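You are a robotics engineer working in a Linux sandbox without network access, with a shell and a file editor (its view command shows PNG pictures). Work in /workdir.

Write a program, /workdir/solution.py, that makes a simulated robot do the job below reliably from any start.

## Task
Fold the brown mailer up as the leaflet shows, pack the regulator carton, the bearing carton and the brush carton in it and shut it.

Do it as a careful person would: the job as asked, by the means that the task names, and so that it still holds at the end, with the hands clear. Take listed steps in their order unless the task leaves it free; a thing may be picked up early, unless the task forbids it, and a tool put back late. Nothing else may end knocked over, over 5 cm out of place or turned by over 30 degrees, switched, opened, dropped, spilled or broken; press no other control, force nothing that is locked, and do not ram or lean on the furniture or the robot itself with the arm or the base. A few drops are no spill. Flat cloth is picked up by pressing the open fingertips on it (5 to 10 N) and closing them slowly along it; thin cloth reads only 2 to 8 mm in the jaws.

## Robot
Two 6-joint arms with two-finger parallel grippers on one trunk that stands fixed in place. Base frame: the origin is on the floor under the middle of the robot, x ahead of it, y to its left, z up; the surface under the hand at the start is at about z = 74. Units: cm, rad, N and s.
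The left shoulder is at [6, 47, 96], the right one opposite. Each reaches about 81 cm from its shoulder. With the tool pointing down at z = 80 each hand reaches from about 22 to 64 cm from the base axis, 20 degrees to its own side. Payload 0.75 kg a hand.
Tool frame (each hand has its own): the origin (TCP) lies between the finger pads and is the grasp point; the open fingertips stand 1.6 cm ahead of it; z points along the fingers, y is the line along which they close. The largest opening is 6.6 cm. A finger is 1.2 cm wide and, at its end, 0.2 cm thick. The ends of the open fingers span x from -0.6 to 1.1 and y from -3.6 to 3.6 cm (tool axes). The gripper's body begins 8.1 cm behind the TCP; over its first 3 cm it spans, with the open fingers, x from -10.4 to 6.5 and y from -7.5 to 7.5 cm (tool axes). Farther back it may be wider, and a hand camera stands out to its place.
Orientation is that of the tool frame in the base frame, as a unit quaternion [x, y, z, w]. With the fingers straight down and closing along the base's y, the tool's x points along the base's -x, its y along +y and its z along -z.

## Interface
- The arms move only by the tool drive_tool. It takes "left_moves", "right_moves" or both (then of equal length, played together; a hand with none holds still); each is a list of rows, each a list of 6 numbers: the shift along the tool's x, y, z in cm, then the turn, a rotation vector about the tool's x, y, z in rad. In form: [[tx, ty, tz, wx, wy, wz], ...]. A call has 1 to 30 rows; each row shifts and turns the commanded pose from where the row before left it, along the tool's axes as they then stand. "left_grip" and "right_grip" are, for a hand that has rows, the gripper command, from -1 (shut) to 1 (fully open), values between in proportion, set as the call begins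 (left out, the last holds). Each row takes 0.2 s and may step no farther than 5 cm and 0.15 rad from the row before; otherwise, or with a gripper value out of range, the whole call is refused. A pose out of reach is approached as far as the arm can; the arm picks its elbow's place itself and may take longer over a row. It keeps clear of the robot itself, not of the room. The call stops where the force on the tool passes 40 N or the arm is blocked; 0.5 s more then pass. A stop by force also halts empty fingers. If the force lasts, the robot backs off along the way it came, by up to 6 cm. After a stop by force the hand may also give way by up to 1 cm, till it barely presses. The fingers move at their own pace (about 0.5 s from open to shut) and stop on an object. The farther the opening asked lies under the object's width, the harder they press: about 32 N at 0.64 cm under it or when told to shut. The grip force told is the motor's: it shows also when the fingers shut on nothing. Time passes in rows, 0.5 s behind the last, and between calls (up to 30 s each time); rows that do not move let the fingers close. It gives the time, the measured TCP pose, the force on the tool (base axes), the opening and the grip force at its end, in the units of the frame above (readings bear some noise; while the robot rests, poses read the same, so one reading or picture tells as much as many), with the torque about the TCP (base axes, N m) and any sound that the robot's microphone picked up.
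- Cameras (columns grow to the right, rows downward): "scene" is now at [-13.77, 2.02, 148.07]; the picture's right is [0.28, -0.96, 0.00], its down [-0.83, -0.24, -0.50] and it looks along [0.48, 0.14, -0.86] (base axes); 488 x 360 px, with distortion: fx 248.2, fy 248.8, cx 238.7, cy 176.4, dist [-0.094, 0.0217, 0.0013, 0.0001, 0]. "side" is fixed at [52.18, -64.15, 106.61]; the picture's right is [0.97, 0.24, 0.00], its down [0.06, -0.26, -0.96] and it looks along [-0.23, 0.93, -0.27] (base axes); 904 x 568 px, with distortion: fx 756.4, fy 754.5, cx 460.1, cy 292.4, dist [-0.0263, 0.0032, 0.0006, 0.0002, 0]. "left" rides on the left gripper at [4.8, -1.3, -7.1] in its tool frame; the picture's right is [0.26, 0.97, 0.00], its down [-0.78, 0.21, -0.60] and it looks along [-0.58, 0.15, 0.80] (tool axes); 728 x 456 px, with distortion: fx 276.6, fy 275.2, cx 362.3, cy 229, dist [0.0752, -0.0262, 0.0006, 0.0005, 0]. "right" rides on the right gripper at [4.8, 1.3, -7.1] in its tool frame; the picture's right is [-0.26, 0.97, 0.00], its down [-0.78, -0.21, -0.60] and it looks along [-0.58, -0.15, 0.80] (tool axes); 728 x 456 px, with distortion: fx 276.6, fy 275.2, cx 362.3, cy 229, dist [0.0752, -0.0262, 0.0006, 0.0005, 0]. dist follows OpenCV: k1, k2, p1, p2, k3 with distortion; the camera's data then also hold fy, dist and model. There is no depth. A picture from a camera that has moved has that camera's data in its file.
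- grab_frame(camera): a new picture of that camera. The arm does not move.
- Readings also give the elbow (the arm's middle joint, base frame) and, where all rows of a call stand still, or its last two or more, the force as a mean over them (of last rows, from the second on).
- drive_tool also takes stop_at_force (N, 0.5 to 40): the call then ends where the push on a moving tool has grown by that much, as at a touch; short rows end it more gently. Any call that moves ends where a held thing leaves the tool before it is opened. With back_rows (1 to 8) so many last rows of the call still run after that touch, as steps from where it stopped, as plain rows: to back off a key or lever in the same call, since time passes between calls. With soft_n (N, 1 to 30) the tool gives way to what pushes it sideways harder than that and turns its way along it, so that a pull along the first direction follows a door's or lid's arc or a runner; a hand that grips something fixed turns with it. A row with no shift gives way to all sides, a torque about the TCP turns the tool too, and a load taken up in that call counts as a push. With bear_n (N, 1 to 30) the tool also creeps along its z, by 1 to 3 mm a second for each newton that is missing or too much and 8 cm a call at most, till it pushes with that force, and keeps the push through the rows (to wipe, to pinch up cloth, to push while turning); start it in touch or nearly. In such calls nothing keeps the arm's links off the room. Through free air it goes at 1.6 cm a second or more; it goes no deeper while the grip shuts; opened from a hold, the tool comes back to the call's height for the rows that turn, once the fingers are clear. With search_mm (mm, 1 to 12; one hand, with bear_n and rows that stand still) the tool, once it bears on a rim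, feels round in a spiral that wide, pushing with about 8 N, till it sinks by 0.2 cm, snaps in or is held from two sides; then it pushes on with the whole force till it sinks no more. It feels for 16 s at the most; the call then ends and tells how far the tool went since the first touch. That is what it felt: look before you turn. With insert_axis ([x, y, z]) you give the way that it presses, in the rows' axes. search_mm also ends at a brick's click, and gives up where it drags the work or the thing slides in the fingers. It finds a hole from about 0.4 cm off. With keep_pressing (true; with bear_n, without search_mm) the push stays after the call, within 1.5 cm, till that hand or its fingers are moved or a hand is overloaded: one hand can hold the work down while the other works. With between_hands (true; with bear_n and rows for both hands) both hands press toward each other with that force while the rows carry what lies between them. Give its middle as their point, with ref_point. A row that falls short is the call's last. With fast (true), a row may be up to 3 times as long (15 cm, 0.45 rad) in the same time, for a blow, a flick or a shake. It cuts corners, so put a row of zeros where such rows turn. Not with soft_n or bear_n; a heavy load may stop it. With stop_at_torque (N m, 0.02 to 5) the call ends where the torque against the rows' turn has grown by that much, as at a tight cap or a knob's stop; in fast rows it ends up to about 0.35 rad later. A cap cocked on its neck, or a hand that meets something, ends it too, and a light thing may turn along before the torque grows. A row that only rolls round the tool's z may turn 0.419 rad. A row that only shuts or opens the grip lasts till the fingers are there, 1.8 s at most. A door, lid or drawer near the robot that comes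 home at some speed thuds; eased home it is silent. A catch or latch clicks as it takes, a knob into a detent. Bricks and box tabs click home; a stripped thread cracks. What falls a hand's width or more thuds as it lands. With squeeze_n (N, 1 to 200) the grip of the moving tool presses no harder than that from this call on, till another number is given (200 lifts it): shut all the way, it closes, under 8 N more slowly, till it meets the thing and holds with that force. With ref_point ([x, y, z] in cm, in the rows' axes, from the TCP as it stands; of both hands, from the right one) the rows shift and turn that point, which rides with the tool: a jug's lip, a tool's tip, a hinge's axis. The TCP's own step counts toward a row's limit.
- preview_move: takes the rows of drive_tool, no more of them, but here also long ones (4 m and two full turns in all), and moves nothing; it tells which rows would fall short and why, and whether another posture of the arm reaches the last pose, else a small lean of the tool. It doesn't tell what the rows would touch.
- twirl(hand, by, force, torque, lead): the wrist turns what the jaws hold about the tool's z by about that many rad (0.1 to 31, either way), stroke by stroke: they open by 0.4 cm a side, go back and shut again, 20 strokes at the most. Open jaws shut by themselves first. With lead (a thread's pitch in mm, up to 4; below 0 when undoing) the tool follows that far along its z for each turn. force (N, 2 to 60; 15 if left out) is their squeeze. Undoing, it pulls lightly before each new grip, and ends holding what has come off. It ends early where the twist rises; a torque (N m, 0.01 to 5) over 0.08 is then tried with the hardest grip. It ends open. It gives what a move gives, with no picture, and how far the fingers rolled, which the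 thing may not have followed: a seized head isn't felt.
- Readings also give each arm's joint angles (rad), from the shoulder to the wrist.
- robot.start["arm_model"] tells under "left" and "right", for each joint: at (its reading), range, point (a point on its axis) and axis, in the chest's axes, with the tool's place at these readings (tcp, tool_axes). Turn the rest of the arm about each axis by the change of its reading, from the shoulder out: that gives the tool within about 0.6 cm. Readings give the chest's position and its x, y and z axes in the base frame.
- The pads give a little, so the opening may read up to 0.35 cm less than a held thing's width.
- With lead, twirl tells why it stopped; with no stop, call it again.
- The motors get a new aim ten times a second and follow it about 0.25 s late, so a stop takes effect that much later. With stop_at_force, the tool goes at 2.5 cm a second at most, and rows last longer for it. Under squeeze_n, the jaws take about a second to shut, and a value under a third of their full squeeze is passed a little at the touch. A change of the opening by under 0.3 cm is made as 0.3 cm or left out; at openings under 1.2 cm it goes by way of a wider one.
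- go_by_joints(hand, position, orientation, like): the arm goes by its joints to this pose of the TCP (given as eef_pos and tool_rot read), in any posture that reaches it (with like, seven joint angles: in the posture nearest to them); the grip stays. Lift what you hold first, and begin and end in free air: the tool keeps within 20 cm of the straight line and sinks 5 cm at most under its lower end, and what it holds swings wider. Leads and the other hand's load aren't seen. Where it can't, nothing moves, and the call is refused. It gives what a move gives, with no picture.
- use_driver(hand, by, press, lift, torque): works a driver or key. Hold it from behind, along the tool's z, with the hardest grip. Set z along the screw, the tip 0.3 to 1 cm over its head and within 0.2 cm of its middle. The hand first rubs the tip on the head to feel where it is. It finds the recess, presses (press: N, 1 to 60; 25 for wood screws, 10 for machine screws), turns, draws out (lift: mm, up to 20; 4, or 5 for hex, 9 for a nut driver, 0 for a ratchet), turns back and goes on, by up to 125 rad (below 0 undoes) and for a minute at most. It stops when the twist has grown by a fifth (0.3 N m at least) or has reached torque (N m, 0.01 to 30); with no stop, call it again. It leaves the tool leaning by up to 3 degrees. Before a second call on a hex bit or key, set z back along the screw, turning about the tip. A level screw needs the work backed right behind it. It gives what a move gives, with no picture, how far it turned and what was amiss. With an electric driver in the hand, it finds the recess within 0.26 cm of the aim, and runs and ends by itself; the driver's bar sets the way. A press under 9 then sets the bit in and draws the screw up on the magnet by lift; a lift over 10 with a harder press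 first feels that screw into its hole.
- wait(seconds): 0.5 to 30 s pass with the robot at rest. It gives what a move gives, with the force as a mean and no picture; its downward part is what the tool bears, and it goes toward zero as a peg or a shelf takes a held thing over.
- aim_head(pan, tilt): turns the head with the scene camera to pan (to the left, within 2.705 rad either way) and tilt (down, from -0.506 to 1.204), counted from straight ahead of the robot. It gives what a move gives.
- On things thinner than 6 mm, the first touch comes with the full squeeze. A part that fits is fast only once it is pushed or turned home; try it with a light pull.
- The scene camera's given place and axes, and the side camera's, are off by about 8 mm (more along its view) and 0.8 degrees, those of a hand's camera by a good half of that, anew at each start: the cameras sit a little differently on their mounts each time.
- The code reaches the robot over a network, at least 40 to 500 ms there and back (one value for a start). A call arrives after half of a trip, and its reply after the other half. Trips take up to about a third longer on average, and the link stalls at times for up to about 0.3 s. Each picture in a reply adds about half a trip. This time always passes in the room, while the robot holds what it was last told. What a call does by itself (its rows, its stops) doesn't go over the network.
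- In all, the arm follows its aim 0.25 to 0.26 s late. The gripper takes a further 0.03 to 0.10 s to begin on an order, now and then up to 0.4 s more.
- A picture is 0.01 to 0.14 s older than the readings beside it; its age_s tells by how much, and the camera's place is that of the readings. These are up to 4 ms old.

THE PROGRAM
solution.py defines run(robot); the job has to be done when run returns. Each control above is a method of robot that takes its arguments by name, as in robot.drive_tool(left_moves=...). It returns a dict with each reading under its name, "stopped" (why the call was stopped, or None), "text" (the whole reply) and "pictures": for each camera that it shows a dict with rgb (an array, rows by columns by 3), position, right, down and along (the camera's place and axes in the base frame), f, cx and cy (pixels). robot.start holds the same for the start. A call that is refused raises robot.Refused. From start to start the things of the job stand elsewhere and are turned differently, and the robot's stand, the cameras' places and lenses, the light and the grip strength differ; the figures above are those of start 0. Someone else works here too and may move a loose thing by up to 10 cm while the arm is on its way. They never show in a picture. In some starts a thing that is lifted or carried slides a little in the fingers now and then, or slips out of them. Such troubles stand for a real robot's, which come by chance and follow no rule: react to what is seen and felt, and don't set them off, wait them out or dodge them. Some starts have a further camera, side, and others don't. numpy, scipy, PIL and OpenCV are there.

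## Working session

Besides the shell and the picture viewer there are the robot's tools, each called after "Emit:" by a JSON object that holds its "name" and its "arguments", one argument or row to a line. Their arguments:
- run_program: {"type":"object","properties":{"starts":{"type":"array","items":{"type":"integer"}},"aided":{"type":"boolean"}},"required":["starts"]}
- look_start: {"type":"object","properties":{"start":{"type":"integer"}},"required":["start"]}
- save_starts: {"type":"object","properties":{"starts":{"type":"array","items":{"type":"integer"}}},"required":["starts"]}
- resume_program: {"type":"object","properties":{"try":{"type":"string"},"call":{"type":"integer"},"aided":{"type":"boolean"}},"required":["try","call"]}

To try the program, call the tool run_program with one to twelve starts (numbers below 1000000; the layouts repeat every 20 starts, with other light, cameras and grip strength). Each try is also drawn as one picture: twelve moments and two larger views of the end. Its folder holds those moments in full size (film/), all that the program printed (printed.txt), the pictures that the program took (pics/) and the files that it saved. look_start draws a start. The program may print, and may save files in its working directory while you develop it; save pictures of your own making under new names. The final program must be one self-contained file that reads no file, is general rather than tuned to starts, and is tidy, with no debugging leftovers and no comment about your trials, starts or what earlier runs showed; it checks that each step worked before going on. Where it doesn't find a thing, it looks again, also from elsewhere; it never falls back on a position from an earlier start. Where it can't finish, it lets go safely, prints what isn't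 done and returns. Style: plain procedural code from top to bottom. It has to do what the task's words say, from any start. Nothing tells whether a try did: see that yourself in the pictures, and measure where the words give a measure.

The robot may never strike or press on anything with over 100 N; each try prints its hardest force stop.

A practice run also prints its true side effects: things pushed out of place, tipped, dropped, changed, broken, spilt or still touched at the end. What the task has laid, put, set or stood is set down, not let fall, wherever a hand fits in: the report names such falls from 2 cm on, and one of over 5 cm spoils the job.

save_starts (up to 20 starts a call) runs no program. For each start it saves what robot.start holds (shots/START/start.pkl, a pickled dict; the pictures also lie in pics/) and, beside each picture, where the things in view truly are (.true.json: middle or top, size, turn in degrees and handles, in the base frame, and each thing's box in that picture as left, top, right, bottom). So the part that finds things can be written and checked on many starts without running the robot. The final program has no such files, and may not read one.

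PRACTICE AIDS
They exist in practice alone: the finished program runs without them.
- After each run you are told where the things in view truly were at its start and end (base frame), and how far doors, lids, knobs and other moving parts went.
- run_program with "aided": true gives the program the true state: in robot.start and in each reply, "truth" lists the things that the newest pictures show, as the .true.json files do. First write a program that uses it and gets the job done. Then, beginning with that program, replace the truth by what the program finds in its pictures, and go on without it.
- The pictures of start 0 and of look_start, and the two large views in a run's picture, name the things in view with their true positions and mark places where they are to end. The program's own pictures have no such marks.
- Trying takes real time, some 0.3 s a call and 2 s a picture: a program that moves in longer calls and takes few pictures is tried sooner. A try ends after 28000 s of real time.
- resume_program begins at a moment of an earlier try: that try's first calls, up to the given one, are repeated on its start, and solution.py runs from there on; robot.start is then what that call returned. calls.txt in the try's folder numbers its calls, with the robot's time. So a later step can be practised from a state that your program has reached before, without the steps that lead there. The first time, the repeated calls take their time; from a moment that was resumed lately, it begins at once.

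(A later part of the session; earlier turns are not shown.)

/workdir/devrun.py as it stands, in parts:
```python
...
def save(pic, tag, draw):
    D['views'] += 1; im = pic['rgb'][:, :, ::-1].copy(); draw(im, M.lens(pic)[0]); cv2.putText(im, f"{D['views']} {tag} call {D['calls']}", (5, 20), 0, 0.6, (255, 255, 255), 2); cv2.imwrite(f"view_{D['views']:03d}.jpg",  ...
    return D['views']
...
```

Emit:
{"name": "run_program", "arguments": {
  "starts": [200,202,204,206,208,209,210,212,213,214]
}}

```text
start 200: the program ran to its end; ended at 1208 s after 524 calls; force stops 0; side effects: none; picture: runs/088_start200/film.png
truly, at the start (base frame, cm): brown mailer middle [28.9, 13.6, 74.1], turned -48.0 degrees; regulator carton middle [49.3, -6.3, 75.0], turned 87.0 degrees; brown mailer inside top [29.2, 13.8, 74.3], turned -48.0 degrees; bearing carton middle [58.9, 16.7, 74.8], turned 136.0 degrees; brush carton middle [57.7, 5.0, 74.8], turned -144.0 degrees; brown mailer right front ear middle [29.6, -0.6, 74.1], turned to -0.0 degrees (shut 90.0, open 0.0); brown mailer left lid wing middle [35.5, 33.3, 74.1], turned to 0.0 degrees (shut 90.0, open 0.0); brown mailer right outer wall middle [37.2, 4.4, 74.1], turned to -0.0 degrees (shut 90.0, open 0.0); brown mailer right wall top middle [39.7, 1.6, 74.1], turned to 0.0 degrees (shut 90.0, open 0.0); brown mailer front wall middle [22.2, 7.5, 74.1], turned to 0.0 degrees (shut 90.0, open 0.0); brown mailer lid middle [42.4, 25.6, 74.1], turned to -0.0 degrees (shut 90.0, open 0.0); brown mailer right inner wall middle [42.2, -1.1, 74.1], turned to 0.0 degrees (shut 90.0, open 0.0); brown mailer left back ear middle [28.2, 27.8, 74.1], turned to 0.0 degrees (shut 90.0, open 0.0); brown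 mailer tuck flap middle [48.7, 31.4, 74.1], turned to -0.0 degrees (shut 90.0, open 0.0); brown mailer back wall middle [35.7, 19.7, 74.1], turned to -0.0 degrees (shut 90.0, open 0.0); mailer leaflet middle [61.8, 38.0, 87.3], turned -51.0 degrees
truly, at the end (base frame, cm): brown mailer middle [34.5, 1.7, 74.1], turned -88.0 degrees; regulator carton middle [34.4, 4.5, 75.3], turned 1.0 degrees; brown mailer inside top [34.9, 1.7, 74.3], turned -88.0 degrees; bearing carton middle [33.8, 5.7, 77.1], turned 1.0 degrees; brush carton middle [33.2, -1.6, 75.1], turned 0.0 degrees; brown mailer left wall top middle [34.2, 10.2, 81.1], turned to 81.7 degrees (shut 90.0, open 0.0); brown mailer right wall top middle [34.8, -6.8, 81.1], turned to 79.7 degrees (shut 90.0, open 0.0); brown mailer left outer wall middle [34.2, 10.5, 77.6], turned to 89.7 degrees (shut 90.0, open 0.0); brown mailer right front ear middle [31.6, -6.9, 77.5], turned to 89.5 degrees (shut 90.0, open 0.0); brown mailer left front ear middle [31.1, 10.1, 77.5], turned to 89.5 degrees (shut 90.0, open 0.0); brown mailer right outer wall middle [34.8, -7.2, 77.6], turned to 89.7 degrees (shut 90.0, open 0.0); brown mailer left inner wall middle [34.2, 9.8, 77.8], turned to 97.6 degrees (shut 90.0, open 0.0); brown mailer left lid wing middle [34.4, 9.3, 78.3], turned to 91.4 degrees (shut 90.0, open 0.0); brown mailer right inner wall middle [34.8, -6.5, 77.8], turned to 99.6 degrees (shut 90.0, open 0.0); brown mailer right lid wing middle [34.9, -6.0, 78.3], turned to 90.2 degrees (shut 90.0, open 0.0); brown mailer left back ear middle [37.3, 10.3, 77.4], turned to 89.5 degrees (shut 90.0, open 0.0)
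truly, parts that move: brown mailer right front ear turns from 90 (shut) to 0 (open) degrees: -0 at the start, -19.1 to 153.1 on the way, 89.5 at the end; brown mailer left lid wing turns from 90 (shut) to 0 (open) degrees: 0 at the start, -15.2 to 172 on the way, 91.4 at the end; brown mailer right outer wall turns from 90 (shut) to 0 (open) degrees: -0 at the start, -1.4 to 90.4 on the way, 89.7 at the end; brown mailer right wall top turns from 90 (shut) to 0 (open) degrees: 0 at the start, -3.1 to 90.4 on the way, 79.7 at the end; brown mailer front wall turns from 90 (shut) to 0 (open) degrees: 0 at the start, 0 to 146.2 on the way, 89.4 at the end; brown mailer lid turns from 90 (shut) to 0 (open) degrees: -0 at the start, -1.6 to 91.5 on the way, 91.5 at the end; brown mailer right inner wall turns from 90 (shut) to 0 (open) degrees: 0 at the start, 0 to 111.5 on the way, 99.6 at the end; brown mailer left back ear turns from 90 (shut) to 0 (open) degrees: 0 at the start, -55.5 to 169.1 on the way, 89.5 at the end
The mailer is folded, packed and shut.

start 202: the program ran to its end; ended at 1115 s after 534 calls; force stops 0; side effects: none; picture: runs/088_start202/film.png
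truly, at the start (base frame, cm): brown mailer middle [38.8, 20.9, 74.1], turned -12.0 degrees; regulator carton middle [47.6, -6.6, 75.0], turned 156.0 degrees; brown mailer inside top [38.8, 21.3, 74.3], turned -12.0 degrees; bearing carton middle [64.0, 9.5, 74.8], turned 22.0 degrees; brush carton middle [56.7, 1.9, 74.8], turned -107.0 degrees; brown mailer back wall middle [40.6, 29.8, 74.1], turned to -0.0 degrees (shut 90.0, open 0.0); brown mailer right back ear middle [51.4, 27.5, 74.1], turned to 0.0 degrees (shut 90.0, open 0.0); brown mailer right outer wall middle [50.8, 18.4, 74.1], turned to -0.0 degrees (shut 90.0, open 0.0); brown mailer right lid wing middle [52.4, 36.5, 74.1], turned to 0.0 degrees (shut 90.0, open 0.0); brown mailer lid middle [42.4, 38.6, 74.1], turned to -0.0 degrees (shut 90.0, open 0.0); brown mailer right wall top middle [54.5, 17.7, 74.1], turned to 0.0 degrees (shut 90.0, open 0.0); brown mailer left back ear middle [29.8, 31.9, 74.1], turned to 0.0 degrees (shut 90.0, open 0.0); brown mailer right inner wall middle [58.2, 16.9, 74.1], turned to 0.0 degrees (shut 90.0, open 0.0); brown mailer front wall middle [36.9, 12.0, 74.1], turned to 0.0 degrees (shut 90.0, open 0.0); brown mailer right front ear middle [47.7, 9.9, 74.1], turned to -0.0 degrees (shut 90.0, open 0.0); brown mailer left lid wing middle [32.3, 40.6, 74.1], turned to 0.0 degrees (shut 90.0, open 0.0)
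truly, at the end (base frame, cm): brown mailer middle [36.5, 0.8, 74.1], turned -89.0 degrees; regulator carton middle [36.8, 3.3, 75.3], turned -179.0 degrees; brown mailer inside top [36.9, 0.9, 74.3], turned -89.0 degrees; bearing carton middle [36.3, 4.3, 77.1], turned -85.0 degrees; brush carton middle [35.3, -2.8, 75.1], turned -179.0 degrees; brown mailer right wall top middle [36.6, -7.7, 81.1], turned to 79.7 degrees (shut 90.0, open 0.0); brown mailer left wall top middle [36.4, 9.4, 81.1], turned to 80.3 degrees (shut 90.0, open 0.0); brown mailer right outer wall middle [36.6, -8.0, 77.6], turned to 89.7 degrees (shut 90.0, open 0.0); brown mailer right front ear middle [33.4, -7.7, 77.5], turned to 89.5 degrees (shut 90.0, open 0.0); brown mailer right lid wing middle [36.8, -6.9, 78.3], turned to 89.2 degrees (shut 90.0, open 0.0); brown mailer right inner wall middle [36.6, -7.3, 77.8], turned to 99.6 degrees (shut 90.0, open 0.0); brown mailer left outer wall middle [36.4, 9.7, 77.6], turned to 89.7 degrees (shut 90.0, open 0.0); brown mailer left front ear middle [33.2, 9.3, 77.5], turned to 89.5 degrees (shut 90.0, open 0.0); brown mailer left lid wing middle [36.6, 8.6, 78.3], turned to 89.2 degrees (shut 90.0, open 0.0); brown mailer left inner wall middle [36.4, 9.0, 77.8], turned to 99.0 degrees (shut 90.0, open 0.0); brown mailer right back ear middle [39.7, -7.6, 77.4], turned to 89.5 degrees (shut 90.0, open 0.0)
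truly, parts that move: brown mailer back wall turns from 90 (shut) to 0 (open) degrees: -0 at the start, -0 to 157.7 on the way, 89.9 at the end; brown mailer right back ear turns from 90 (shut) to 0 (open) degrees: 0 at the start, -57.2 to 159.4 on the way, 89.5 at the end; brown mailer right outer wall turns from 90 (shut) to 0 (open) degrees: -0 at the start, -0.6 to 90.4 on the way, 89.7 at the end; brown mailer right lid wing turns from 90 (shut) to 0 (open) degrees: 0 at the start, -1.1 to 172 on the way, 89.2 at the end; brown mailer lid turns from 90 (shut) to 0 (open) degrees: -0 at the start, -1.3 to 91.5 on the way, 91.5 at the end; brown mailer right wall top turns from 90 (shut) to 0 (open) degrees: 0 at the start, -3.2 to 94.4 on the way, 79.7 at the end; brown mailer left back ear turns from 90 (shut) to 0 (open) degrees: 0 at the start, -57.2 to 170.3 on the way, 89.5 at the end; brown mailer right inner wall turns from 90 (shut) to 0 (open) degrees: 0 at the start, 0 to 111.1 on the way, 99.6 at the end
The mailer is folded, packed and shut.

start 204: the program ran to its end; ended at 1102 s after 514 calls; force stops 4, the hardest at 42 N; side effects: none; picture: runs/088_start204/film.png
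truly, at the start (base frame, cm): brown mailer middle [34.0, 11.1, 74.1], turned -37.0 degrees; regulator carton middle [57.8, -4.1, 75.0], turned 32.0 degrees; brown mailer inside top [34.3, 11.4, 74.3], turned -37.0 degrees; bearing carton middle [66.3, 16.4, 74.8], turned 69.0 degrees; brush carton middle [62.5, 7.0, 74.8], turned 99.0 degrees; brown mailer right front ear middle [37.5, -2.7, 74.1], turned to -0.0 degrees (shut 90.0, open 0.0); brown mailer front wall middle [28.6, 3.8, 74.1], turned to -0.0 degrees (shut 90.0, open 0.0); brown mailer left lid wing middle [36.6, 31.6, 74.1], turned to 0.0 degrees (shut 90.0, open 0.0); brown mailer right outer wall middle [43.9, 3.7, 74.1], turned to -0.0 degrees (shut 90.0, open 0.0); brown mailer lid middle [44.8, 25.5, 74.1], turned to -0.0 degrees (shut 90.0, open 0.0); brown mailer right wall top middle [46.9, 1.4, 74.1], turned to 0.0 degrees (shut 90.0, open 0.0); brown mailer left back ear middle [30.5, 24.8, 74.1], turned to 0.0 degrees (shut 90.0, open 0.0); brown mailer back wall middle [39.5, 18.4, 74.1], turned to -0.0 degrees (shut 90.0, open 0.0); brown mailer right inner wall middle [49.9, -0.8, 74.1], turned to 0.0 degrees (shut 90.0, open 0.0); brown mailer tuck flap middle [49.9, 32.4, 74.1], turned to -0.0 degrees (shut 90.0, open 0.0); brown mailer left outer wall middle [24.2, 18.4, 74.1], turned to -0.0 degrees (shut 90.0, open 0.0)
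truly, at the end (base frame, cm): brown mailer middle [37.7, 1.1, 74.1], turned -87.0 degrees; regulator carton middle [37.3, 4.1, 75.3], turned 6.0 degrees; brown mailer inside top [38.1, 1.2, 74.3], turned -87.0 degrees; bearing carton middle [37.1, 4.8, 77.1], turned -84.0 degrees; brush carton middle [37.1, -2.3, 75.1], turned -176.0 degrees; brown mailer left wall top middle [37.2, 9.7, 81.1], turned to 80.4 degrees (shut 90.0, open 0.0); brown mailer right wall top middle [38.1, -7.4, 81.1], turned to 79.9 degrees (shut 90.0, open 0.0); brown mailer left outer wall middle [37.2, 10.0, 77.6], turned to 89.7 degrees (shut 90.0, open 0.0); brown mailer right front ear middle [35.0, -7.5, 77.5], turned to 89.5 degrees (shut 90.0, open 0.0); brown mailer left front ear middle [34.1, 9.5, 77.5], turned to 89.5 degrees (shut 90.0, open 0.0); brown mailer right outer wall middle [38.1, -7.7, 77.6], turned to 89.7 degrees (shut 90.0, open 0.0); brown mailer left inner wall middle [37.3, 9.3, 77.8], turned to 98.9 degrees (shut 90.0, open 0.0); brown mailer left lid wing middle [37.5, 8.7, 78.3], turned to 92.4 degrees (shut 90.0, open 0.0); brown mailer right inner wall middle [38.1, -7.0, 77.8], turned to 99.5 degrees (shut 90.0, open 0.0); brown mailer right lid wing middle [38.2, -6.6, 78.3], turned to 89.6 degrees (shut 90.0, open 0.0); brown mailer left back ear middle [40.3, 9.8, 77.4], turned to 89.5 degrees (shut 90.0, open 0.0)
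truly, parts that move: brown mailer right front ear turns from 90 (shut) to 0 (open) degrees: -0 at the start, -19.6 to 152.5 on the way, 89.5 at the end; brown mailer front wall turns from 90 (shut) to 0 (open) degrees: -0 at the start, -0 to 146.6 on the way, 89.4 at the end; brown mailer left lid wing turns from 90 (shut) to 0 (open) degrees: 0 at the start, -15.6 to 169.5 on the way, 92.4 at the end; brown mailer right outer wall turns from 90 (shut) to 0 (open) degrees: -0 at the start, -1.9 to 90.4 on the way, 89.7 at the end; brown mailer lid turns from 90 (shut) to 0 (open) degrees: -0 at the start, -1.4 to 91.5 on the way, 91.5 at the end; brown mailer right wall top turns from 90 (shut) to 0 (open) degrees: 0 at the start, -3.2 to 91.8 on the way, 79.9 at the end; brown mailer left back ear turns from 90 (shut) to 0 (open) degrees: 0 at the start, -69 to 171 on the way, 89.5 at the end; brown mailer back wall turns from 90 (shut) to 0 (open) degrees: -0 at the start, -0.1 to 161 on the way, 90.2 at the end
The mailer is folded, packed and shut.

start 206: the program ran to its end; ended at 1141 s after 522 calls; force stops 0; side effects: none; picture: runs/088_start206/film.png
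truly, at the start (base frame, cm): brown mailer middle [28.7, 21.4, 74.1], turned -6.0 degrees; regulator carton middle [42.4, -8.0, 75.0], turned -32.0 degrees; brown mailer inside top [28.7, 21.8, 74.3], turned -6.0 degrees; bearing carton middle [47.5, -0.1, 74.8], turned 67.0 degrees; brush carton middle [53.7, 6.3, 74.8], turned -97.0 degrees; brown mailer right front ear middle [38.7, 11.4, 74.1], turned to -0.0 degrees (shut 90.0, open 0.0); brown mailer right back ear middle [40.6, 29.2, 74.1], turned to 0.0 degrees (shut 90.0, open 0.0); brown mailer back wall middle [29.6, 30.5, 74.1], turned to -0.0 degrees (shut 90.0, open 0.0); brown mailer front wall middle [27.8, 12.4, 74.1], turned to 0.0 degrees (shut 90.0, open 0.0); brown mailer right lid wing middle [40.8, 38.3, 74.1], turned to 0.0 degrees (shut 90.0, open 0.0); brown mailer lid middle [30.5, 39.4, 74.1], turned to -0.0 degrees (shut 90.0, open 0.0); brown mailer right outer wall middle [40.9, 20.2, 74.1], turned to -0.0 degrees (shut 90.0, open 0.0); brown mailer right wall top middle [44.7, 19.8, 74.1], turned to 0.0 degrees (shut 90.0, open 0.0); brown mailer tuck flap middle [31.4, 47.9, 74.1], turned to -0.0 degrees (shut 90.0, open 0.0); brown mailer left back ear middle [18.7, 31.5, 74.1], turned to 0.0 degrees (shut 90.0, open 0.0); brown mailer right inner wall middle [48.4, 19.4, 74.1], turned to 0.0 degrees (shut 90.0, open 0.0)
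truly, at the end (base frame, cm): brown mailer middle [35.7, 1.5, 74.1], turned -88.0 degrees; regulator carton middle [35.6, 4.3, 75.3], turned 4.0 degrees; brown mailer inside top [36.1, 1.5, 74.3], turned -88.0 degrees; bearing carton middle [34.9, 4.8, 77.1], turned -176.0 degrees; brush carton middle [34.9, -2.0, 75.1], turned 3.0 degrees; brown mailer left wall top middle [35.4, 10.0, 81.1], turned to 80.3 degrees (shut 90.0, open 0.0); brown mailer right wall top middle [36.0, -7.0, 81.1], turned to 80.4 degrees (shut 90.0, open 0.0); brown mailer left outer wall middle [35.4, 10.4, 77.6], turned to 89.7 degrees (shut 90.0, open 0.0); brown mailer left front ear middle [32.2, 9.9, 77.5], turned to 89.5 degrees (shut 90.0, open 0.0); brown mailer right outer wall middle [36.0, -7.3, 77.6], turned to 89.7 degrees (shut 90.0, open 0.0); brown mailer right front ear middle [32.8, -7.1, 77.5], turned to 89.5 degrees (shut 90.0, open 0.0); brown mailer left lid wing middle [35.6, 9.3, 78.3], turned to 89.6 degrees (shut 90.0, open 0.0); brown mailer left inner wall middle [35.4, 9.7, 77.8], turned to 99.0 degrees (shut 90.0, open 0.0); brown mailer right inner wall middle [36.0, -6.6, 77.8], turned to 98.9 degrees (shut 90.0, open 0.0); brown mailer right lid wing middle [36.1, -6.1, 78.3], turned to 90.4 degrees (shut 90.0, open 0.0); brown mailer left back ear middle [38.5, 10.1, 77.4], turned to 89.5 degrees (shut 90.0, open 0.0)
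truly, parts that move: brown mailer right front ear turns from 90 (shut) to 0 (open) degrees: -0 at the start, -19.5 to 153.7 on the way, 89.5 at the end; brown mailer right back ear turns from 90 (shut) to 0 (open) degrees: 0 at the start, -60.2 to 157.4 on the way, 89.5 at the end; brown mailer back wall turns from 90 (shut) to 0 (open) degrees: -0 at the start, -0 to 158.6 on the way, 90.1 at the end; brown mailer front wall turns from 90 (shut) to 0 (open) degrees: 0 at the start, 0 to 146.4 on the way, 89.3 at the end; brown mailer right lid wing turns from 90 (shut) to 0 (open) degrees: 0 at the start, -14.2 to 171.9 on the way, 90.4 at the end; brown mailer lid turns from 90 (shut) to 0 (open) degrees: -0 at the start, -1.4 to 91.5 on the way, 91.5 at the end; brown mailer right outer wall turns from 90 (shut) to 0 (open) degrees: -0 at the start, -1 to 90.3 on the way, 89.7 at the end; brown mailer right wall top turns from 90 (shut) to 0 (open) degrees: 0 at the start, -3.1 to 92 on the way, 80.4 at the end
The mailer is folded, packed and shut.

start 208: the program ran to its end; ended at 1044 s after 510 calls; force stops 0; side effects: none; picture: runs/088_start208/film.png
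truly, at the start (base frame, cm): brown mailer middle [30.1, 12.0, 74.1], turned -27.0 degrees; regulator carton middle [43.0, -17.7, 75.0], turned 162.0 degrees; brown mailer inside top [30.3, 12.4, 74.3], turned -27.0 degrees; bearing carton middle [53.7, 15.2, 74.8], turned -130.0 degrees; brush carton middle [62.2, 5.5, 74.8], turned -119.0 degrees; brown mailer back wall middle [34.2, 20.1, 74.1], turned to -0.0 degrees (shut 90.0, open 0.0); brown mailer lid middle [38.3, 28.1, 74.1], turned to -0.0 degrees (shut 90.0, open 0.0); brown mailer right back ear middle [44.0, 15.0, 74.1], turned to 0.0 degrees (shut 90.0, open 0.0); brown mailer right lid wing middle [47.4, 23.4, 74.1], turned to 0.0 degrees (shut 90.0, open 0.0); brown mailer left back ear middle [24.4, 25.0, 74.1], turned to 0.0 degrees (shut 90.0, open 0.0); brown mailer left lid wing middle [29.1, 32.7, 74.1], turned to 0.0 degrees (shut 90.0, open 0.0); brown mailer right front ear middle [35.8, -1.0, 74.1], turned to -0.0 degrees (shut 90.0, open 0.0); brown mailer front wall middle [26.0, 3.9, 74.1], turned to 0.0 degrees (shut 90.0, open 0.0); brown mailer tuck flap middle [42.2, 35.7, 74.1], turned to -0.0 degrees (shut 90.0, open 0.0); brown mailer right outer wall middle [41.0, 6.4, 74.1], turned to -0.0 degrees (shut 90.0, open 0.0); brown mailer left outer wall middle [19.1, 17.6, 74.1], turned to -0.0 degrees (shut 90.0, open 0.0)
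truly, at the end (base frame, cm): brown mailer middle [33.4, 1.7, 74.1], turned -88.0 degrees; regulator carton middle [33.4, 4.4, 75.3], turned 4.0 degrees; brown mailer inside top [33.8, 1.8, 74.3], turned -88.0 degrees; bearing carton middle [32.7, 5.2, 77.1], turned 2.0 degrees; brush carton middle [32.9, -1.9, 75.1], turned -178.0 degrees; brown mailer left wall top middle [33.2, 10.3, 81.1], turned to 80.0 degrees (shut 90.0, open 0.0); brown mailer right wall top middle [33.6, -6.8, 81.1], turned to 79.4 degrees (shut 90.0, open 0.0); brown mailer left outer wall middle [33.2, 10.6, 77.6], turned to 89.7 degrees (shut 90.0, open 0.0); brown mailer left front ear middle [30.0, 10.2, 77.5], turned to 89.5 degrees (shut 90.0, open 0.0); brown mailer left lid wing middle [33.4, 9.5, 78.3], turned to 89.2 degrees (shut 90.0, open 0.0); brown mailer left inner wall middle [33.2, 9.9, 77.8], turned to 99.3 degrees (shut 90.0, open 0.0); brown mailer right outer wall middle [33.7, -7.1, 77.6], turned to 89.7 degrees (shut 90.0, open 0.0); brown mailer right front ear middle [30.5, -6.9, 77.5], turned to 89.5 degrees (shut 90.0, open 0.0); brown mailer left back ear middle [36.3, 10.3, 77.4], turned to 89.5 degrees (shut 90.0, open 0.0); brown mailer right inner wall middle [33.6, -6.4, 77.8], turned to 99.9 degrees (shut 90.0, open 0.0); brown mailer right lid wing middle [33.8, -6.0, 78.3], turned to 89.4 degrees (shut 90.0, open 0.0)
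truly, parts that move: brown mailer back wall turns from 90 (shut) to 0 (open) degrees: -0 at the start, -0.1 to 156.5 on the way, 89.7 at the end; brown mailer lid turns from 90 (shut) to 0 (open) degrees: -0 at the start, -1.1 to 91.5 on the way, 91.5 at the end; brown mailer right back ear turns from 90 (shut) to 0 (open) degrees: 0 at the start, -53.7 to 157.3 on the way, 89.5 at the end; brown mailer right lid wing turns from 90 (shut) to 0 (open) degrees: 0 at the start, 0 to 172 on the way, 89.4 at the end; brown mailer left back ear turns from 90 (shut) to 0 (open) degrees: 0 at the start, -53.7 to 172 on the way, 89.5 at the end; brown mailer left lid wing turns from 90 (shut) to 0 (open) degrees: 0 at the start, -19.3 to 172 on the way, 89.2 at the end; brown mailer right front ear turns from 90 (shut) to 0 (open) degrees: -0 at the start, -26.1 to 164.2 on the way, 89.5 at the end; brown mailer front wall turns from 90 (shut) to 0 (open) degrees: 0 at the start, 0 to 149 on the way, 89.3 at the end
The mailer is folded, packed and shut.

start 209: the program ran to its end; ended at 1087 s after 488 calls; force stops 0; side effects: none; picture: runs/088_start209/film.png
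truly, at the start (base frame, cm): brown mailer middle [28.5, -2.8, 74.1], turned -62.0 degrees; regulator carton middle [33.6, -33.3, 75.0], turned -137.0 degrees; brown mailer inside top [28.8, -2.6, 74.3], turned -62.0 degrees; bearing carton middle [44.4, -33.5, 74.8], turned -116.0 degrees; brush carton middle [52.9, -19.5, 74.8], turned -96.0 degrees; brown mailer back wall middle [36.5, 1.5, 74.1], turned to -0.0 degrees (shut 90.0, open 0.0); brown mailer lid middle [44.5, 5.6, 74.1], turned to -0.0 degrees (shut 90.0, open 0.0); brown mailer left back ear middle [31.3, 11.2, 74.1], turned to 0.0 degrees (shut 90.0, open 0.0); brown mailer right back ear middle [41.5, -8.4, 74.1], turned to 0.0 degrees (shut 90.0, open 0.0); brown mailer left lid wing middle [39.7, 14.7, 74.1], turned to 0.0 degrees (shut 90.0, open 0.0); brown mailer left outer wall middle [22.8, 8.2, 74.1], turned to -0.0 degrees (shut 90.0, open 0.0); brown mailer right lid wing middle [49.2, -3.5, 74.1], turned to 0.0 degrees (shut 90.0, open 0.0); lead frame middle [34.9, -49.6, 74.4], turned -98.0 degrees; brown mailer right outer wall middle [34.1, -13.7, 74.1], turned to -0.0 degrees (shut 90.0, open 0.0); large heat sink middle [24.2, -48.3, 75.4], turned -84.0 degrees; brown mailer left wall top middle [21.0, 11.5, 74.1], turned to 0.0 degrees (shut 90.0, open 0.0)
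truly, at the end (base frame, cm): brown mailer middle [34.9, 0.9, 74.1], turned -89.0 degrees; regulator carton middle [35.1, 3.8, 75.3], turned 4.0 degrees; brown mailer inside top [35.3, 0.9, 74.3], turned -89.0 degrees; bearing carton middle [33.6, 4.3, 77.1], turned 2.0 degrees; brush carton middle [34.3, -3.1, 75.1], turned 1.0 degrees; brown mailer left wall top middle [34.7, 9.4, 81.1], turned to 80.0 degrees (shut 90.0, open 0.0); brown mailer right wall top middle [35.1, -7.6, 81.1], turned to 80.1 degrees (shut 90.0, open 0.0); brown mailer right front ear middle [31.9, -7.7, 77.5], turned to 89.5 degrees (shut 90.0, open 0.0); brown mailer left outer wall middle [34.7, 9.8, 77.6], turned to 89.7 degrees (shut 90.0, open 0.0); brown mailer right outer wall middle [35.1, -7.9, 77.6], turned to 89.7 degrees (shut 90.0, open 0.0); brown mailer left front ear middle [31.5, 9.4, 77.5], turned to 89.5 degrees (shut 90.0, open 0.0); brown mailer left inner wall middle [34.7, 9.1, 77.8], turned to 99.3 degrees (shut 90.0, open 0.0); brown mailer left lid wing middle [34.9, 8.6, 78.3], turned to 89.6 degrees (shut 90.0, open 0.0); brown mailer right inner wall middle [35.1, -7.2, 77.8], turned to 99.2 degrees (shut 90.0, open 0.0); brown mailer right lid wing middle [35.2, -6.8, 78.3], turned to 89.9 degrees (shut 90.0, open 0.0); brown mailer left back ear middle [37.8, 9.5, 77.4], turned to 89.5 degrees (shut 90.0, open 0.0)
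truly, parts that move: brown mailer back wall turns from 90 (shut) to 0 (open) degrees: -0 at the start, -0.1 to 161.6 on the way, 89.8 at the end; brown mailer lid turns from 90 (shut) to 0 (open) degrees: -0 at the start, -1.5 to 91.5 on the way, 91.5 at the end; brown mailer left back ear turns from 90 (shut) to 0 (open) degrees: 0 at the start, -71 to 168.7 on the way, 89.5 at the end; brown mailer right back ear turns from 90 (shut) to 0 (open) degrees: 0 at the start, -71 to 157.2 on the way, 89.5 at the end; brown mailer left lid wing turns from 90 (shut) to 0 (open) degrees: 0 at the start, -17.3 to 172 on the way, 89.6 at the end; brown mailer left outer wall turns from 90 (shut) to 0 (open) degrees: -0 at the start, -0.1 to 90.4 on the way, 89.7 at the end; brown mailer right lid wing turns from 90 (shut) to 0 (open) degrees: 0 at the start, -1.5 to 172 on the way, 89.9 at the end; brown mailer right outer wall turns from 90 (shut) to 0 (open) degrees: -0 at the start, -2.7 to 90.3 on the way, 89.7 at the end
The mailer is folded, packed and shut.

start 210: the program ran to its end; ended at 1038 s after 502 calls; force stops 0; side effects: none; picture: runs/088_start210/film.png
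truly, at the start (base frame, cm): brown mailer middle [35.5, 1.3, 74.1], turned -93.0 degrees; regulator carton middle [36.8, -30.8, 75.0], turned 1.0 degrees; brown mailer inside top [35.9, 1.3, 74.3], turned -93.0 degrees; bearing carton middle [62.8, -21.8, 74.8], turned 87.0 degrees; brush carton middle [48.1, -28.0, 74.8], turned 67.0 degrees; brown mailer left outer wall middle [36.0, 13.6, 74.1], turned to -0.0 degrees (shut 90.0, open 0.0); brown mailer front wall middle [26.4, 1.7, 74.1], turned to -0.0 degrees (shut 90.0, open 0.0); brown mailer left front ear middle [27.0, 12.7, 74.1], turned to -0.0 degrees (shut 90.0, open 0.0); brown mailer back wall middle [44.6, 0.9, 74.1], turned to -0.0 degrees (shut 90.0, open 0.0); brown mailer left wall top middle [36.2, 17.4, 74.1], turned to 0.0 degrees (shut 90.0, open 0.0); brown mailer left back ear middle [44.9, 11.9, 74.1], turned to 0.0 degrees (shut 90.0, open 0.0); large heat sink middle [39.2, -43.3, 75.4], turned -84.0 degrees; brown mailer left inner wall middle [36.3, 21.1, 74.1], turned to 0.0 degrees (shut 90.0, open 0.0); brown mailer right inner wall middle [34.6, -18.4, 74.1], turned to 0.0 degrees (shut 90.0, open 0.0); brown mailer right outer wall middle [34.9, -10.9, 74.1], turned to -0.0 degrees (shut 90.0, open 0.0); brown mailer right front ear middle [26.0, -9.3, 74.1], turned to -0.0 degrees (shut 90.0, open 0.0)
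truly, at the end (base frame, cm): brown mailer middle [33.9, 1.9, 74.1], turned -89.0 degrees; regulator carton middle [34.4, 4.8, 75.3], turned 1.0 degrees; brown mailer inside top [34.3, 1.9, 74.3], turned -89.0 degrees; bearing carton middle [33.5, 5.5, 77.1], turned -90.0 degrees; brush carton middle [33.1, -1.8, 75.1], turned -179.0 degrees; brown mailer left wall top middle [33.7, 10.4, 81.1], turned to 80.0 degrees (shut 90.0, open 0.0); brown mailer right wall top middle [34.0, -6.6, 81.1], turned to 80.0 degrees (shut 90.0, open 0.0); brown mailer left outer wall middle [33.7, 10.7, 77.6], turned to 89.7 degrees (shut 90.0, open 0.0); brown mailer left front ear middle [30.6, 10.3, 77.5], turned to 89.5 degrees (shut 90.0, open 0.0); brown mailer left lid wing middle [33.9, 9.6, 78.3], turned to 89.2 degrees (shut 90.0, open 0.0); brown mailer left inner wall middle [33.8, 10.0, 77.8], turned to 99.4 degrees (shut 90.0, open 0.0); brown mailer right outer wall middle [34.0, -7.0, 77.6], turned to 89.7 degrees (shut 90.0, open 0.0); brown mailer right front ear middle [30.8, -6.7, 77.5], turned to 89.5 degrees (shut 90.0, open 0.0); brown mailer left back ear middle [36.8, 10.4, 77.4], turned to 89.5 degrees (shut 90.0, open 0.0); brown mailer right inner wall middle [34.0, -6.3, 77.8], turned to 99.3 degrees (shut 90.0, open 0.0); brown mailer right lid wing middle [34.2, -5.8, 78.3], turned to 89.5 degrees (shut 90.0, open 0.0)
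truly, parts that move: brown mailer left outer wall turns from 90 (shut) to 0 (open) degrees: -0 at the start, -0.1 to 90.4 on the way, 89.7 at the end; brown mailer front wall turns from 90 (shut) to 0 (open) degrees: -0 at the start, -0.1 to 146.6 on the way, 89.4 at the end; brown mailer left front ear turns from 90 (shut) to 0 (open) degrees: -0 at the start, -19 to 165.2 on the way, 89.5 at the end; brown mailer back wall turns from 90 (shut) to 0 (open) degrees: -0 at the start, -0.8 to 156.8 on the way, 90.2 at the end; brown mailer left wall top turns from 90 (shut) to 0 (open) degrees: 0 at the start, -3.3 to 94 on the way, 80 at the end; brown mailer left back ear turns from 90 (shut) to 0 (open) degrees: 0 at the start, -54.3 to 170.7 on the way, 89.5 at the end; brown mailer left inner wall turns from 90 (shut) to 0 (open) degrees: 0 at the start, -2.8 to 110.4 on the way, 99.4 at the end; brown mailer right inner wall turns from 90 (shut) to 0 (open) degrees: 0 at the start, 0 to 106.8 on the way, 99.3 at the end
The mailer is folded, packed and shut.

start 212: the program ran to its end; ended at 1124 s after 489 calls; force stops 0; side effects: none; picture: runs/088_start212/film.png
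truly, at the start (base frame, cm): brown mailer middle [30.2, 13.9, 74.1], turned -21.0 degrees; regulator carton middle [49.3, -6.3, 75.0], turned -71.0 degrees; brown mailer inside top [30.3, 14.3, 74.3], turned -21.0 degrees; bearing carton middle [35.0, -4.6, 74.8], turned 22.0 degrees; brush carton middle [64.0, 12.6, 74.8], turned 7.0 degrees; brown mailer front wall middle [26.9, 5.5, 74.1], turned to 0.0 degrees (shut 90.0, open 0.0); brown mailer right front ear middle [37.2, 1.6, 74.1], turned to -0.0 degrees (shut 90.0, open 0.0); brown mailer right lid wing middle [46.3, 27.0, 74.1], turned to 0.0 degrees (shut 90.0, open 0.0); brown mailer tuck flap middle [39.8, 38.8, 74.1], turned to -0.0 degrees (shut 90.0, open 0.0); brown mailer lid middle [36.7, 30.8, 74.1], turned to -0.0 degrees (shut 90.0, open 0.0); mailer leaflet middle [67.5, 43.0, 87.3], turned -44.0 degrees; brown mailer left front ear middle [16.7, 9.6, 74.1], turned to -0.0 degrees (shut 90.0, open 0.0); brown mailer right back ear middle [43.7, 18.3, 74.1], turned to 0.0 degrees (shut 90.0, open 0.0); brown mailer right outer wall middle [41.7, 9.5, 74.1], turned to -0.0 degrees (shut 90.0, open 0.0); brown mailer back wall middle [33.5, 22.4, 74.1], turned to -0.0 degrees (shut 90.0, open 0.0); brown mailer right wall top middle [45.2, 8.1, 74.1], turned to 0.0 degrees (shut 90.0, open 0.0)
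truly, at the end (base frame, cm): brown mailer middle [36.5, 1.1, 74.1], turned -88.0 degrees; regulator carton middle [36.7, 3.9, 75.3], turned -177.0 degrees; brown mailer inside top [36.9, 1.2, 74.3], turned -88.0 degrees; bearing carton middle [35.4, 4.8, 77.1], turned 2.0 degrees; brush carton middle [37.2, -2.5, 75.1], turned -178.0 degrees; brown mailer right wall top middle [36.7, -7.4, 81.1], turned to 79.5 degrees (shut 90.0, open 0.0); brown mailer left wall top middle [36.2, 9.7, 81.1], turned to 80.4 degrees (shut 90.0, open 0.0); brown mailer right front ear middle [33.5, -7.5, 77.5], turned to 89.5 degrees (shut 90.0, open 0.0); brown mailer right outer wall middle [36.7, -7.7, 77.6], turned to 89.7 degrees (shut 90.0, open 0.0); brown mailer left outer wall middle [36.2, 10.0, 77.6], turned to 89.7 degrees (shut 90.0, open 0.0); brown mailer right inner wall middle [36.7, -7.0, 77.8], turned to 99.8 degrees (shut 90.0, open 0.0); brown mailer right lid wing middle [36.8, -6.5, 78.3], turned to 90.2 degrees (shut 90.0, open 0.0); brown mailer left front ear middle [33.1, 9.6, 77.5], turned to 89.5 degrees (shut 90.0, open 0.0); brown mailer left inner wall middle [36.2, 9.3, 77.8], turned to 98.9 degrees (shut 90.0, open 0.0); brown mailer left lid wing middle [36.4, 8.8, 78.3], turned to 90.0 degrees (shut 90.0, open 0.0); brown mailer left back ear middle [39.3, 9.7, 77.4], turned to 89.5 degrees (shut 90.0, open 0.0)
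truly, parts that move: brown mailer front wall turns from 90 (shut) to 0 (open) degrees: 0 at the start, 0 to 147.5 on the way, 89.3 at the end; brown mailer right front ear turns from 90 (shut) to 0 (open) degrees: -0 at the start, -22.5 to 160.2 on the way, 89.5 at the end; brown mailer right lid wing turns from 90 (shut) to 0 (open) degrees: 0 at the start, -18.3 to 172 on the way, 90.2 at the end; brown mailer tuck flap turns from 90 (shut) to 0 (open) degrees: -0 at the start, -13 to 118.7 on the way, 88.1 at the end; brown mailer lid turns from 90 (shut) to 0 (open) degrees: -0 at the start, -0.3 to 91.5 on the way, 91.5 at the end; brown mailer left front ear turns from 90 (shut) to 0 (open) degrees: -0 at the start, -22.5 to 167.6 on the way, 89.5 at the end; brown mailer right back ear turns from 90 (shut) to 0 (open) degrees: 0 at the start, -71 to 157.8 on the way, 89.5 at the end; brown mailer right outer wall turns from 90 (shut) to 0 (open) degrees: -0 at the start, -1.4 to 90.3 on the way, 89.7 at the end
The mailer is folded, packed and shut.

start 213: the program ran to its end; ended at 1151 s after 464 calls; force stops 0; side effects: none; picture: runs/088_start213/film.png
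truly, at the start (base frame, cm): brown mailer middle [34.0, 4.8, 74.1], turned -72.0 degrees; regulator carton middle [30.6, -29.8, 75.0], turned 89.0 degrees; brown mailer inside top [34.4, 4.9, 74.3], turned -72.0 degrees; bearing carton middle [46.7, -29.9, 74.8], turned -8.0 degrees; brush carton middle [51.0, -14.5, 74.8], turned -154.0 degrees; small heat sink middle [48.6, -44.8, 74.7], turned -80.0 degrees; lead frame middle [39.9, -44.6, 74.4], turned -98.0 degrees; large heat sink middle [29.2, -43.3, 75.4], turned -84.0 degrees; brown mailer front wall middle [25.4, 2.0, 74.1], turned to 0.0 degrees (shut 90.0, open 0.0); brown mailer left front ear middle [22.1, 12.5, 74.1], turned to -0.0 degrees (shut 90.0, open 0.0); brown mailer left outer wall middle [30.3, 16.5, 74.1], turned to -0.0 degrees (shut 90.0, open 0.0); brown mailer right inner wall middle [40.1, -14.0, 74.1], turned to 0.0 degrees (shut 90.0, open 0.0); brown mailer right front ear middle [28.9, -8.4, 74.1], turned to -0.0 degrees (shut 90.0, open 0.0); brown mailer left wall top middle [29.1, 20.1, 74.1], turned to 0.0 degrees (shut 90.0, open 0.0); brown mailer back wall middle [42.7, 7.6, 74.1], turned to -0.0 degrees (shut 90.0, open 0.0); brown mailer right outer wall middle [37.8, -6.9, 74.1], turned to -0.0 degrees (shut 90.0, open 0.0)
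truly, at the end (base frame, cm): brown mailer middle [33.3, 2.1, 74.1], turned -90.0 degrees; regulator carton middle [33.7, 4.7, 75.3], turned 3.0 degrees; brown mailer inside top [33.7, 2.1, 74.3], turned -90.0 degrees; bearing carton middle [32.1, 5.5, 77.1], turned 0.0 degrees; brush carton middle [32.5, -1.8, 75.1], turned 1.0 degrees; brown mailer left wall top middle [33.3, 10.6, 81.1], turned to 80.2 degrees (shut 90.0, open 0.0); brown mailer right wall top middle [33.4, -6.5, 81.1], turned to 80.2 degrees (shut 90.0, open 0.0); brown mailer left outer wall middle [33.3, 10.9, 77.6], turned to 89.7 degrees (shut 90.0, open 0.0); brown mailer left front ear middle [30.1, 10.6, 77.5], turned to 89.5 degrees (shut 90.0, open 0.0); brown mailer left inner wall middle [33.3, 10.2, 77.8], turned to 99.2 degrees (shut 90.0, open 0.0); brown mailer left lid wing middle [33.4, 9.7, 78.3], turned to 92.0 degrees (shut 90.0, open 0.0); brown mailer right outer wall middle [33.4, -6.8, 77.6], turned to 89.7 degrees (shut 90.0, open 0.0); brown mailer right front ear middle [30.2, -6.5, 77.5], turned to 89.5 degrees (shut 90.0, open 0.0); brown mailer right inner wall middle [33.4, -6.1, 77.8], turned to 99.1 degrees (shut 90.0, open 0.0); brown mailer right lid wing middle [33.5, -5.6, 78.3], turned to 91.1 degrees (shut 90.0, open 0.0); brown mailer left back ear middle [36.3, 10.6, 77.4], turned to 89.5 degrees (shut 90.0, open 0.0)
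truly, parts that move: brown mailer front wall turns from 90 (shut) to 0 (open) degrees: 0 at the start, 0 to 147.1 on the way, 89.3 at the end; brown mailer left front ear turns from 90 (shut) to 0 (open) degrees: -0 at the start, -21.2 to 165.1 on the way, 89.5 at the end; brown mailer left outer wall turns from 90 (shut) to 0 (open) degrees: -0 at the start, -0.8 to 90.4 on the way, 89.7 at the end; brown mailer right inner wall turns from 90 (shut) to 0 (open) degrees: 0 at the start, 0 to 110.9 on the way, 99.1 at the end; brown mailer right front ear turns from 90 (shut) to 0 (open) degrees: -0 at the start, -21.2 to 153.9 on the way, 89.5 at the end; brown mailer left wall top turns from 90 (shut) to 0 (open) degrees: 0 at the start, -3.2 to 94.6 on the way, 80.2 at the end; brown mailer back wall turns from 90 (shut) to 0 (open) degrees: -0 at the start, -0.1 to 158.2 on the way, 89.9 at the end; brown mailer right outer wall turns from 90 (shut) to 0 (open) degrees: -0 at the start, -4.4 to 90.4 on the way, 89.7 at the end
The mailer is folded, packed and shut.

start 214: the program ran to its end; ended at 1124 s after 521 calls; force stops 0; side effects: none; picture: runs/088_start214/film.png
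truly, at the start (base frame, cm): brown mailer middle [29.9, 6.6, 74.1], turned -29.0 degrees; regulator carton middle [43.9, -19.8, 75.0], turned 152.0 degrees; brown mailer inside top [30.1, 7.0, 74.3], turned -29.0 degrees; bearing carton middle [59.4, 9.5, 74.8], turned 98.0 degrees; brush carton middle [61.0, -8.4, 74.8], turned -44.0 degrees; brown mailer lid middle [38.8, 22.3, 74.1], turned to -0.0 degrees (shut 90.0, open 0.0); brown mailer back wall middle [34.4, 14.6, 74.1], turned to -0.0 degrees (shut 90.0, open 0.0); brown mailer left lid wing middle [29.9, 27.4, 74.1], turned to 0.0 degrees (shut 90.0, open 0.0); brown mailer right lid wing middle [47.7, 17.3, 74.1], turned to 0.0 degrees (shut 90.0, open 0.0); brown mailer left back ear middle [24.7, 19.8, 74.1], turned to 0.0 degrees (shut 90.0, open 0.0); brown mailer tuck flap middle [43.0, 29.8, 74.1], turned to -0.0 degrees (shut 90.0, open 0.0); brown mailer right front ear middle [35.1, -6.6, 74.1], turned to -0.0 degrees (shut 90.0, open 0.0); brown mailer right back ear middle [43.9, 9.0, 74.1], turned to 0.0 degrees (shut 90.0, open 0.0); brown mailer front wall middle [25.5, -1.3, 74.1], turned to 0.0 degrees (shut 90.0, open 0.0); brown mailer left outer wall middle [19.2, 12.7, 74.1], turned to -0.0 degrees (shut 90.0, open 0.0); brown mailer right outer wall middle [40.6, 0.6, 74.1], turned to -0.0 degrees (shut 90.0, open 0.0)
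truly, at the end (base frame, cm): brown mailer middle [34.6, 1.6, 74.1], turned -87.0 degrees; regulator carton middle [34.8, 4.8, 75.3], turned 6.0 degrees; brown mailer inside top [35.0, 1.7, 74.3], turned -87.0 degrees; bearing carton middle [32.5, 5.1, 77.1], turned -178.0 degrees; brush carton middle [33.8, -1.9, 75.1], turned 4.0 degrees; brown mailer right wall top middle [35.1, -6.9, 81.1], turned to 80.2 degrees (shut 90.0, open 0.0); brown mailer left wall top middle [34.1, 10.1, 81.1], turned to 80.5 degrees (shut 90.0, open 0.0); brown mailer right front ear middle [31.9, -7.1, 77.5], turned to 89.5 degrees (shut 90.0, open 0.0); brown mailer right outer wall middle [35.1, -7.2, 77.6], turned to 89.7 degrees (shut 90.0, open 0.0); brown mailer left outer wall middle [34.0, 10.5, 77.6], turned to 89.7 degrees (shut 90.0, open 0.0); brown mailer right inner wall middle [35.0, -6.5, 77.8], turned to 99.1 degrees (shut 90.0, open 0.0); brown mailer right lid wing middle [35.2, -6.0, 78.3], turned to 90.1 degrees (shut 90.0, open 0.0); brown mailer left front ear middle [30.9, 9.9, 77.5], turned to 89.5 degrees (shut 90.0, open 0.0); brown mailer left lid wing middle [34.3, 9.4, 78.3], turned to 89.2 degrees (shut 90.0, open 0.0); brown mailer left inner wall middle [34.1, 9.8, 77.8], turned to 98.8 degrees (shut 90.0, open 0.0); brown mailer left back ear middle [37.1, 10.3, 77.4], turned to 89.5 degrees (shut 90.0, open 0.0)
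truly, parts that move: brown mailer lid turns from 90 (shut) to 0 (open) degrees: -0 at the start, -1.6 to 91.5 on the way, 91.5 at the end; brown mailer back wall turns from 90 (shut) to 0 (open) degrees: -0 at the start, -0.1 to 161.9 on the way, 89.9 at the end; brown mailer left lid wing turns from 90 (shut) to 0 (open) degrees: 0 at the start, -15.2 to 172 on the way, 89.2 at the end; brown mailer right lid wing turns from 90 (shut) to 0 (open) degrees: 0 at the start, -0.6 to 172 on the way, 90.1 at the end; brown mailer left back ear turns from 90 (shut) to 0 (open) degrees: 0 at the start, -72.2 to 172 on the way, 89.5 at the end; brown mailer tuck flap turns from 90 (shut) to 0 (open) degrees: -0 at the start, -14.5 to 119.5 on the way, 88.1 at the end; brown mailer right front ear turns from 90 (shut) to 0 (open) degrees: -0 at the start, -21.1 to 153.7 on the way, 89.5 at the end; brown mailer right back ear turns from 90 (shut) to 0 (open) degrees: 0 at the start, -72.2 to 157.6 on the way, 89.5 at the end
The mailer is folded, packed and shut.
```

```bash
cd /workdir && ls runs/088_start204 runs/088_start204/film && for d in runs/088_start*; do echo $d; cat $d/printed.txt | head -5; done; grep -n -i "stop" runs/088_start204/calls.txt | head -20
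```

```text
runs/088_start204:
calls.txt
film
film.png
pics
printed.txt
solution.py

runs/088_start204/film:
00_0s.png
01_38s.png
02_73s.png
03_125s.png
04_177s.png
05_269s.png
06_382s.png
07_585s.png
08_684s.png
09_798s.png
10_986s.png
11_1102s.png
runs/088_start200
The mailer is folded, packed and shut.
runs/088_start202
The mailer is folded, packed and shut.
runs/088_start204
The mailer is folded, packed and shut.
runs/088_start206
The mailer is folded, packed and shut.
runs/088_start208
The mailer is folded, packed and shut.
runs/088_start209
The mailer is folded, packed and shut.
runs/088_start210
The mailer is folded, packed and shut.
runs/088_start212
The mailer is folded, packed and shut.
runs/088_start213
The mailer is folded, packed and shut.
runs/088_start214
The mailer is folded, packed and shut.
```

View /workdir/runs/088_start204/film.png

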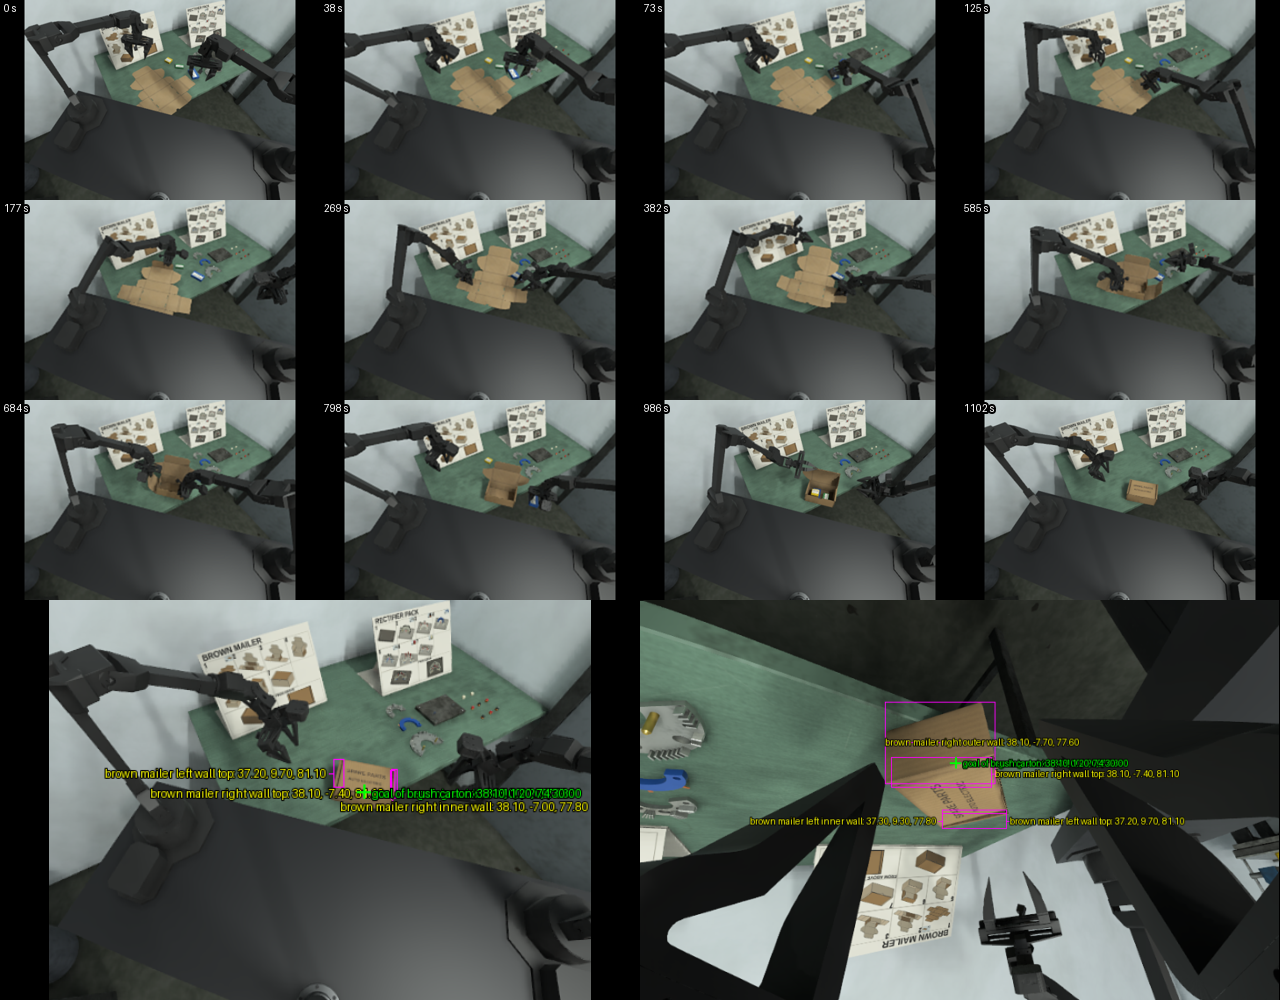

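```bash
cd /workdir && head -5 runs/088_start204/calls.txt; wc -l runs/088_start204/calls.txt; grep -n -i "force\|block" runs/088_start204/calls.txt | cut -c1-220 | head -20; python - <<'E'
from PIL import Image
import glob
ims=[]
for d in sorted(glob.glob('runs/088_start*')):
    f=sorted(glob.glob(d+'/film/*.png'))[-1]
    im=Image.open(f).convert('RGB'); ims.append(im)
w,h=ims[0].size
print(w,h)
M=Image.new('RGB',(w*4,h*3))
for i,im in enumerate(ims): M.paste(im.resize((w,h)),((i%4)*w,(i//4)*h))
M.save('tmp/a.png')
E
```

```text
1 4.3 s drive_tool
2 9.4 s drive_tool
3 9.6 s grab_frame
4 14.3 s drive_tool
5 14.5 s grab_frame
514 runs/088_start204/calls.txt
640 400
```

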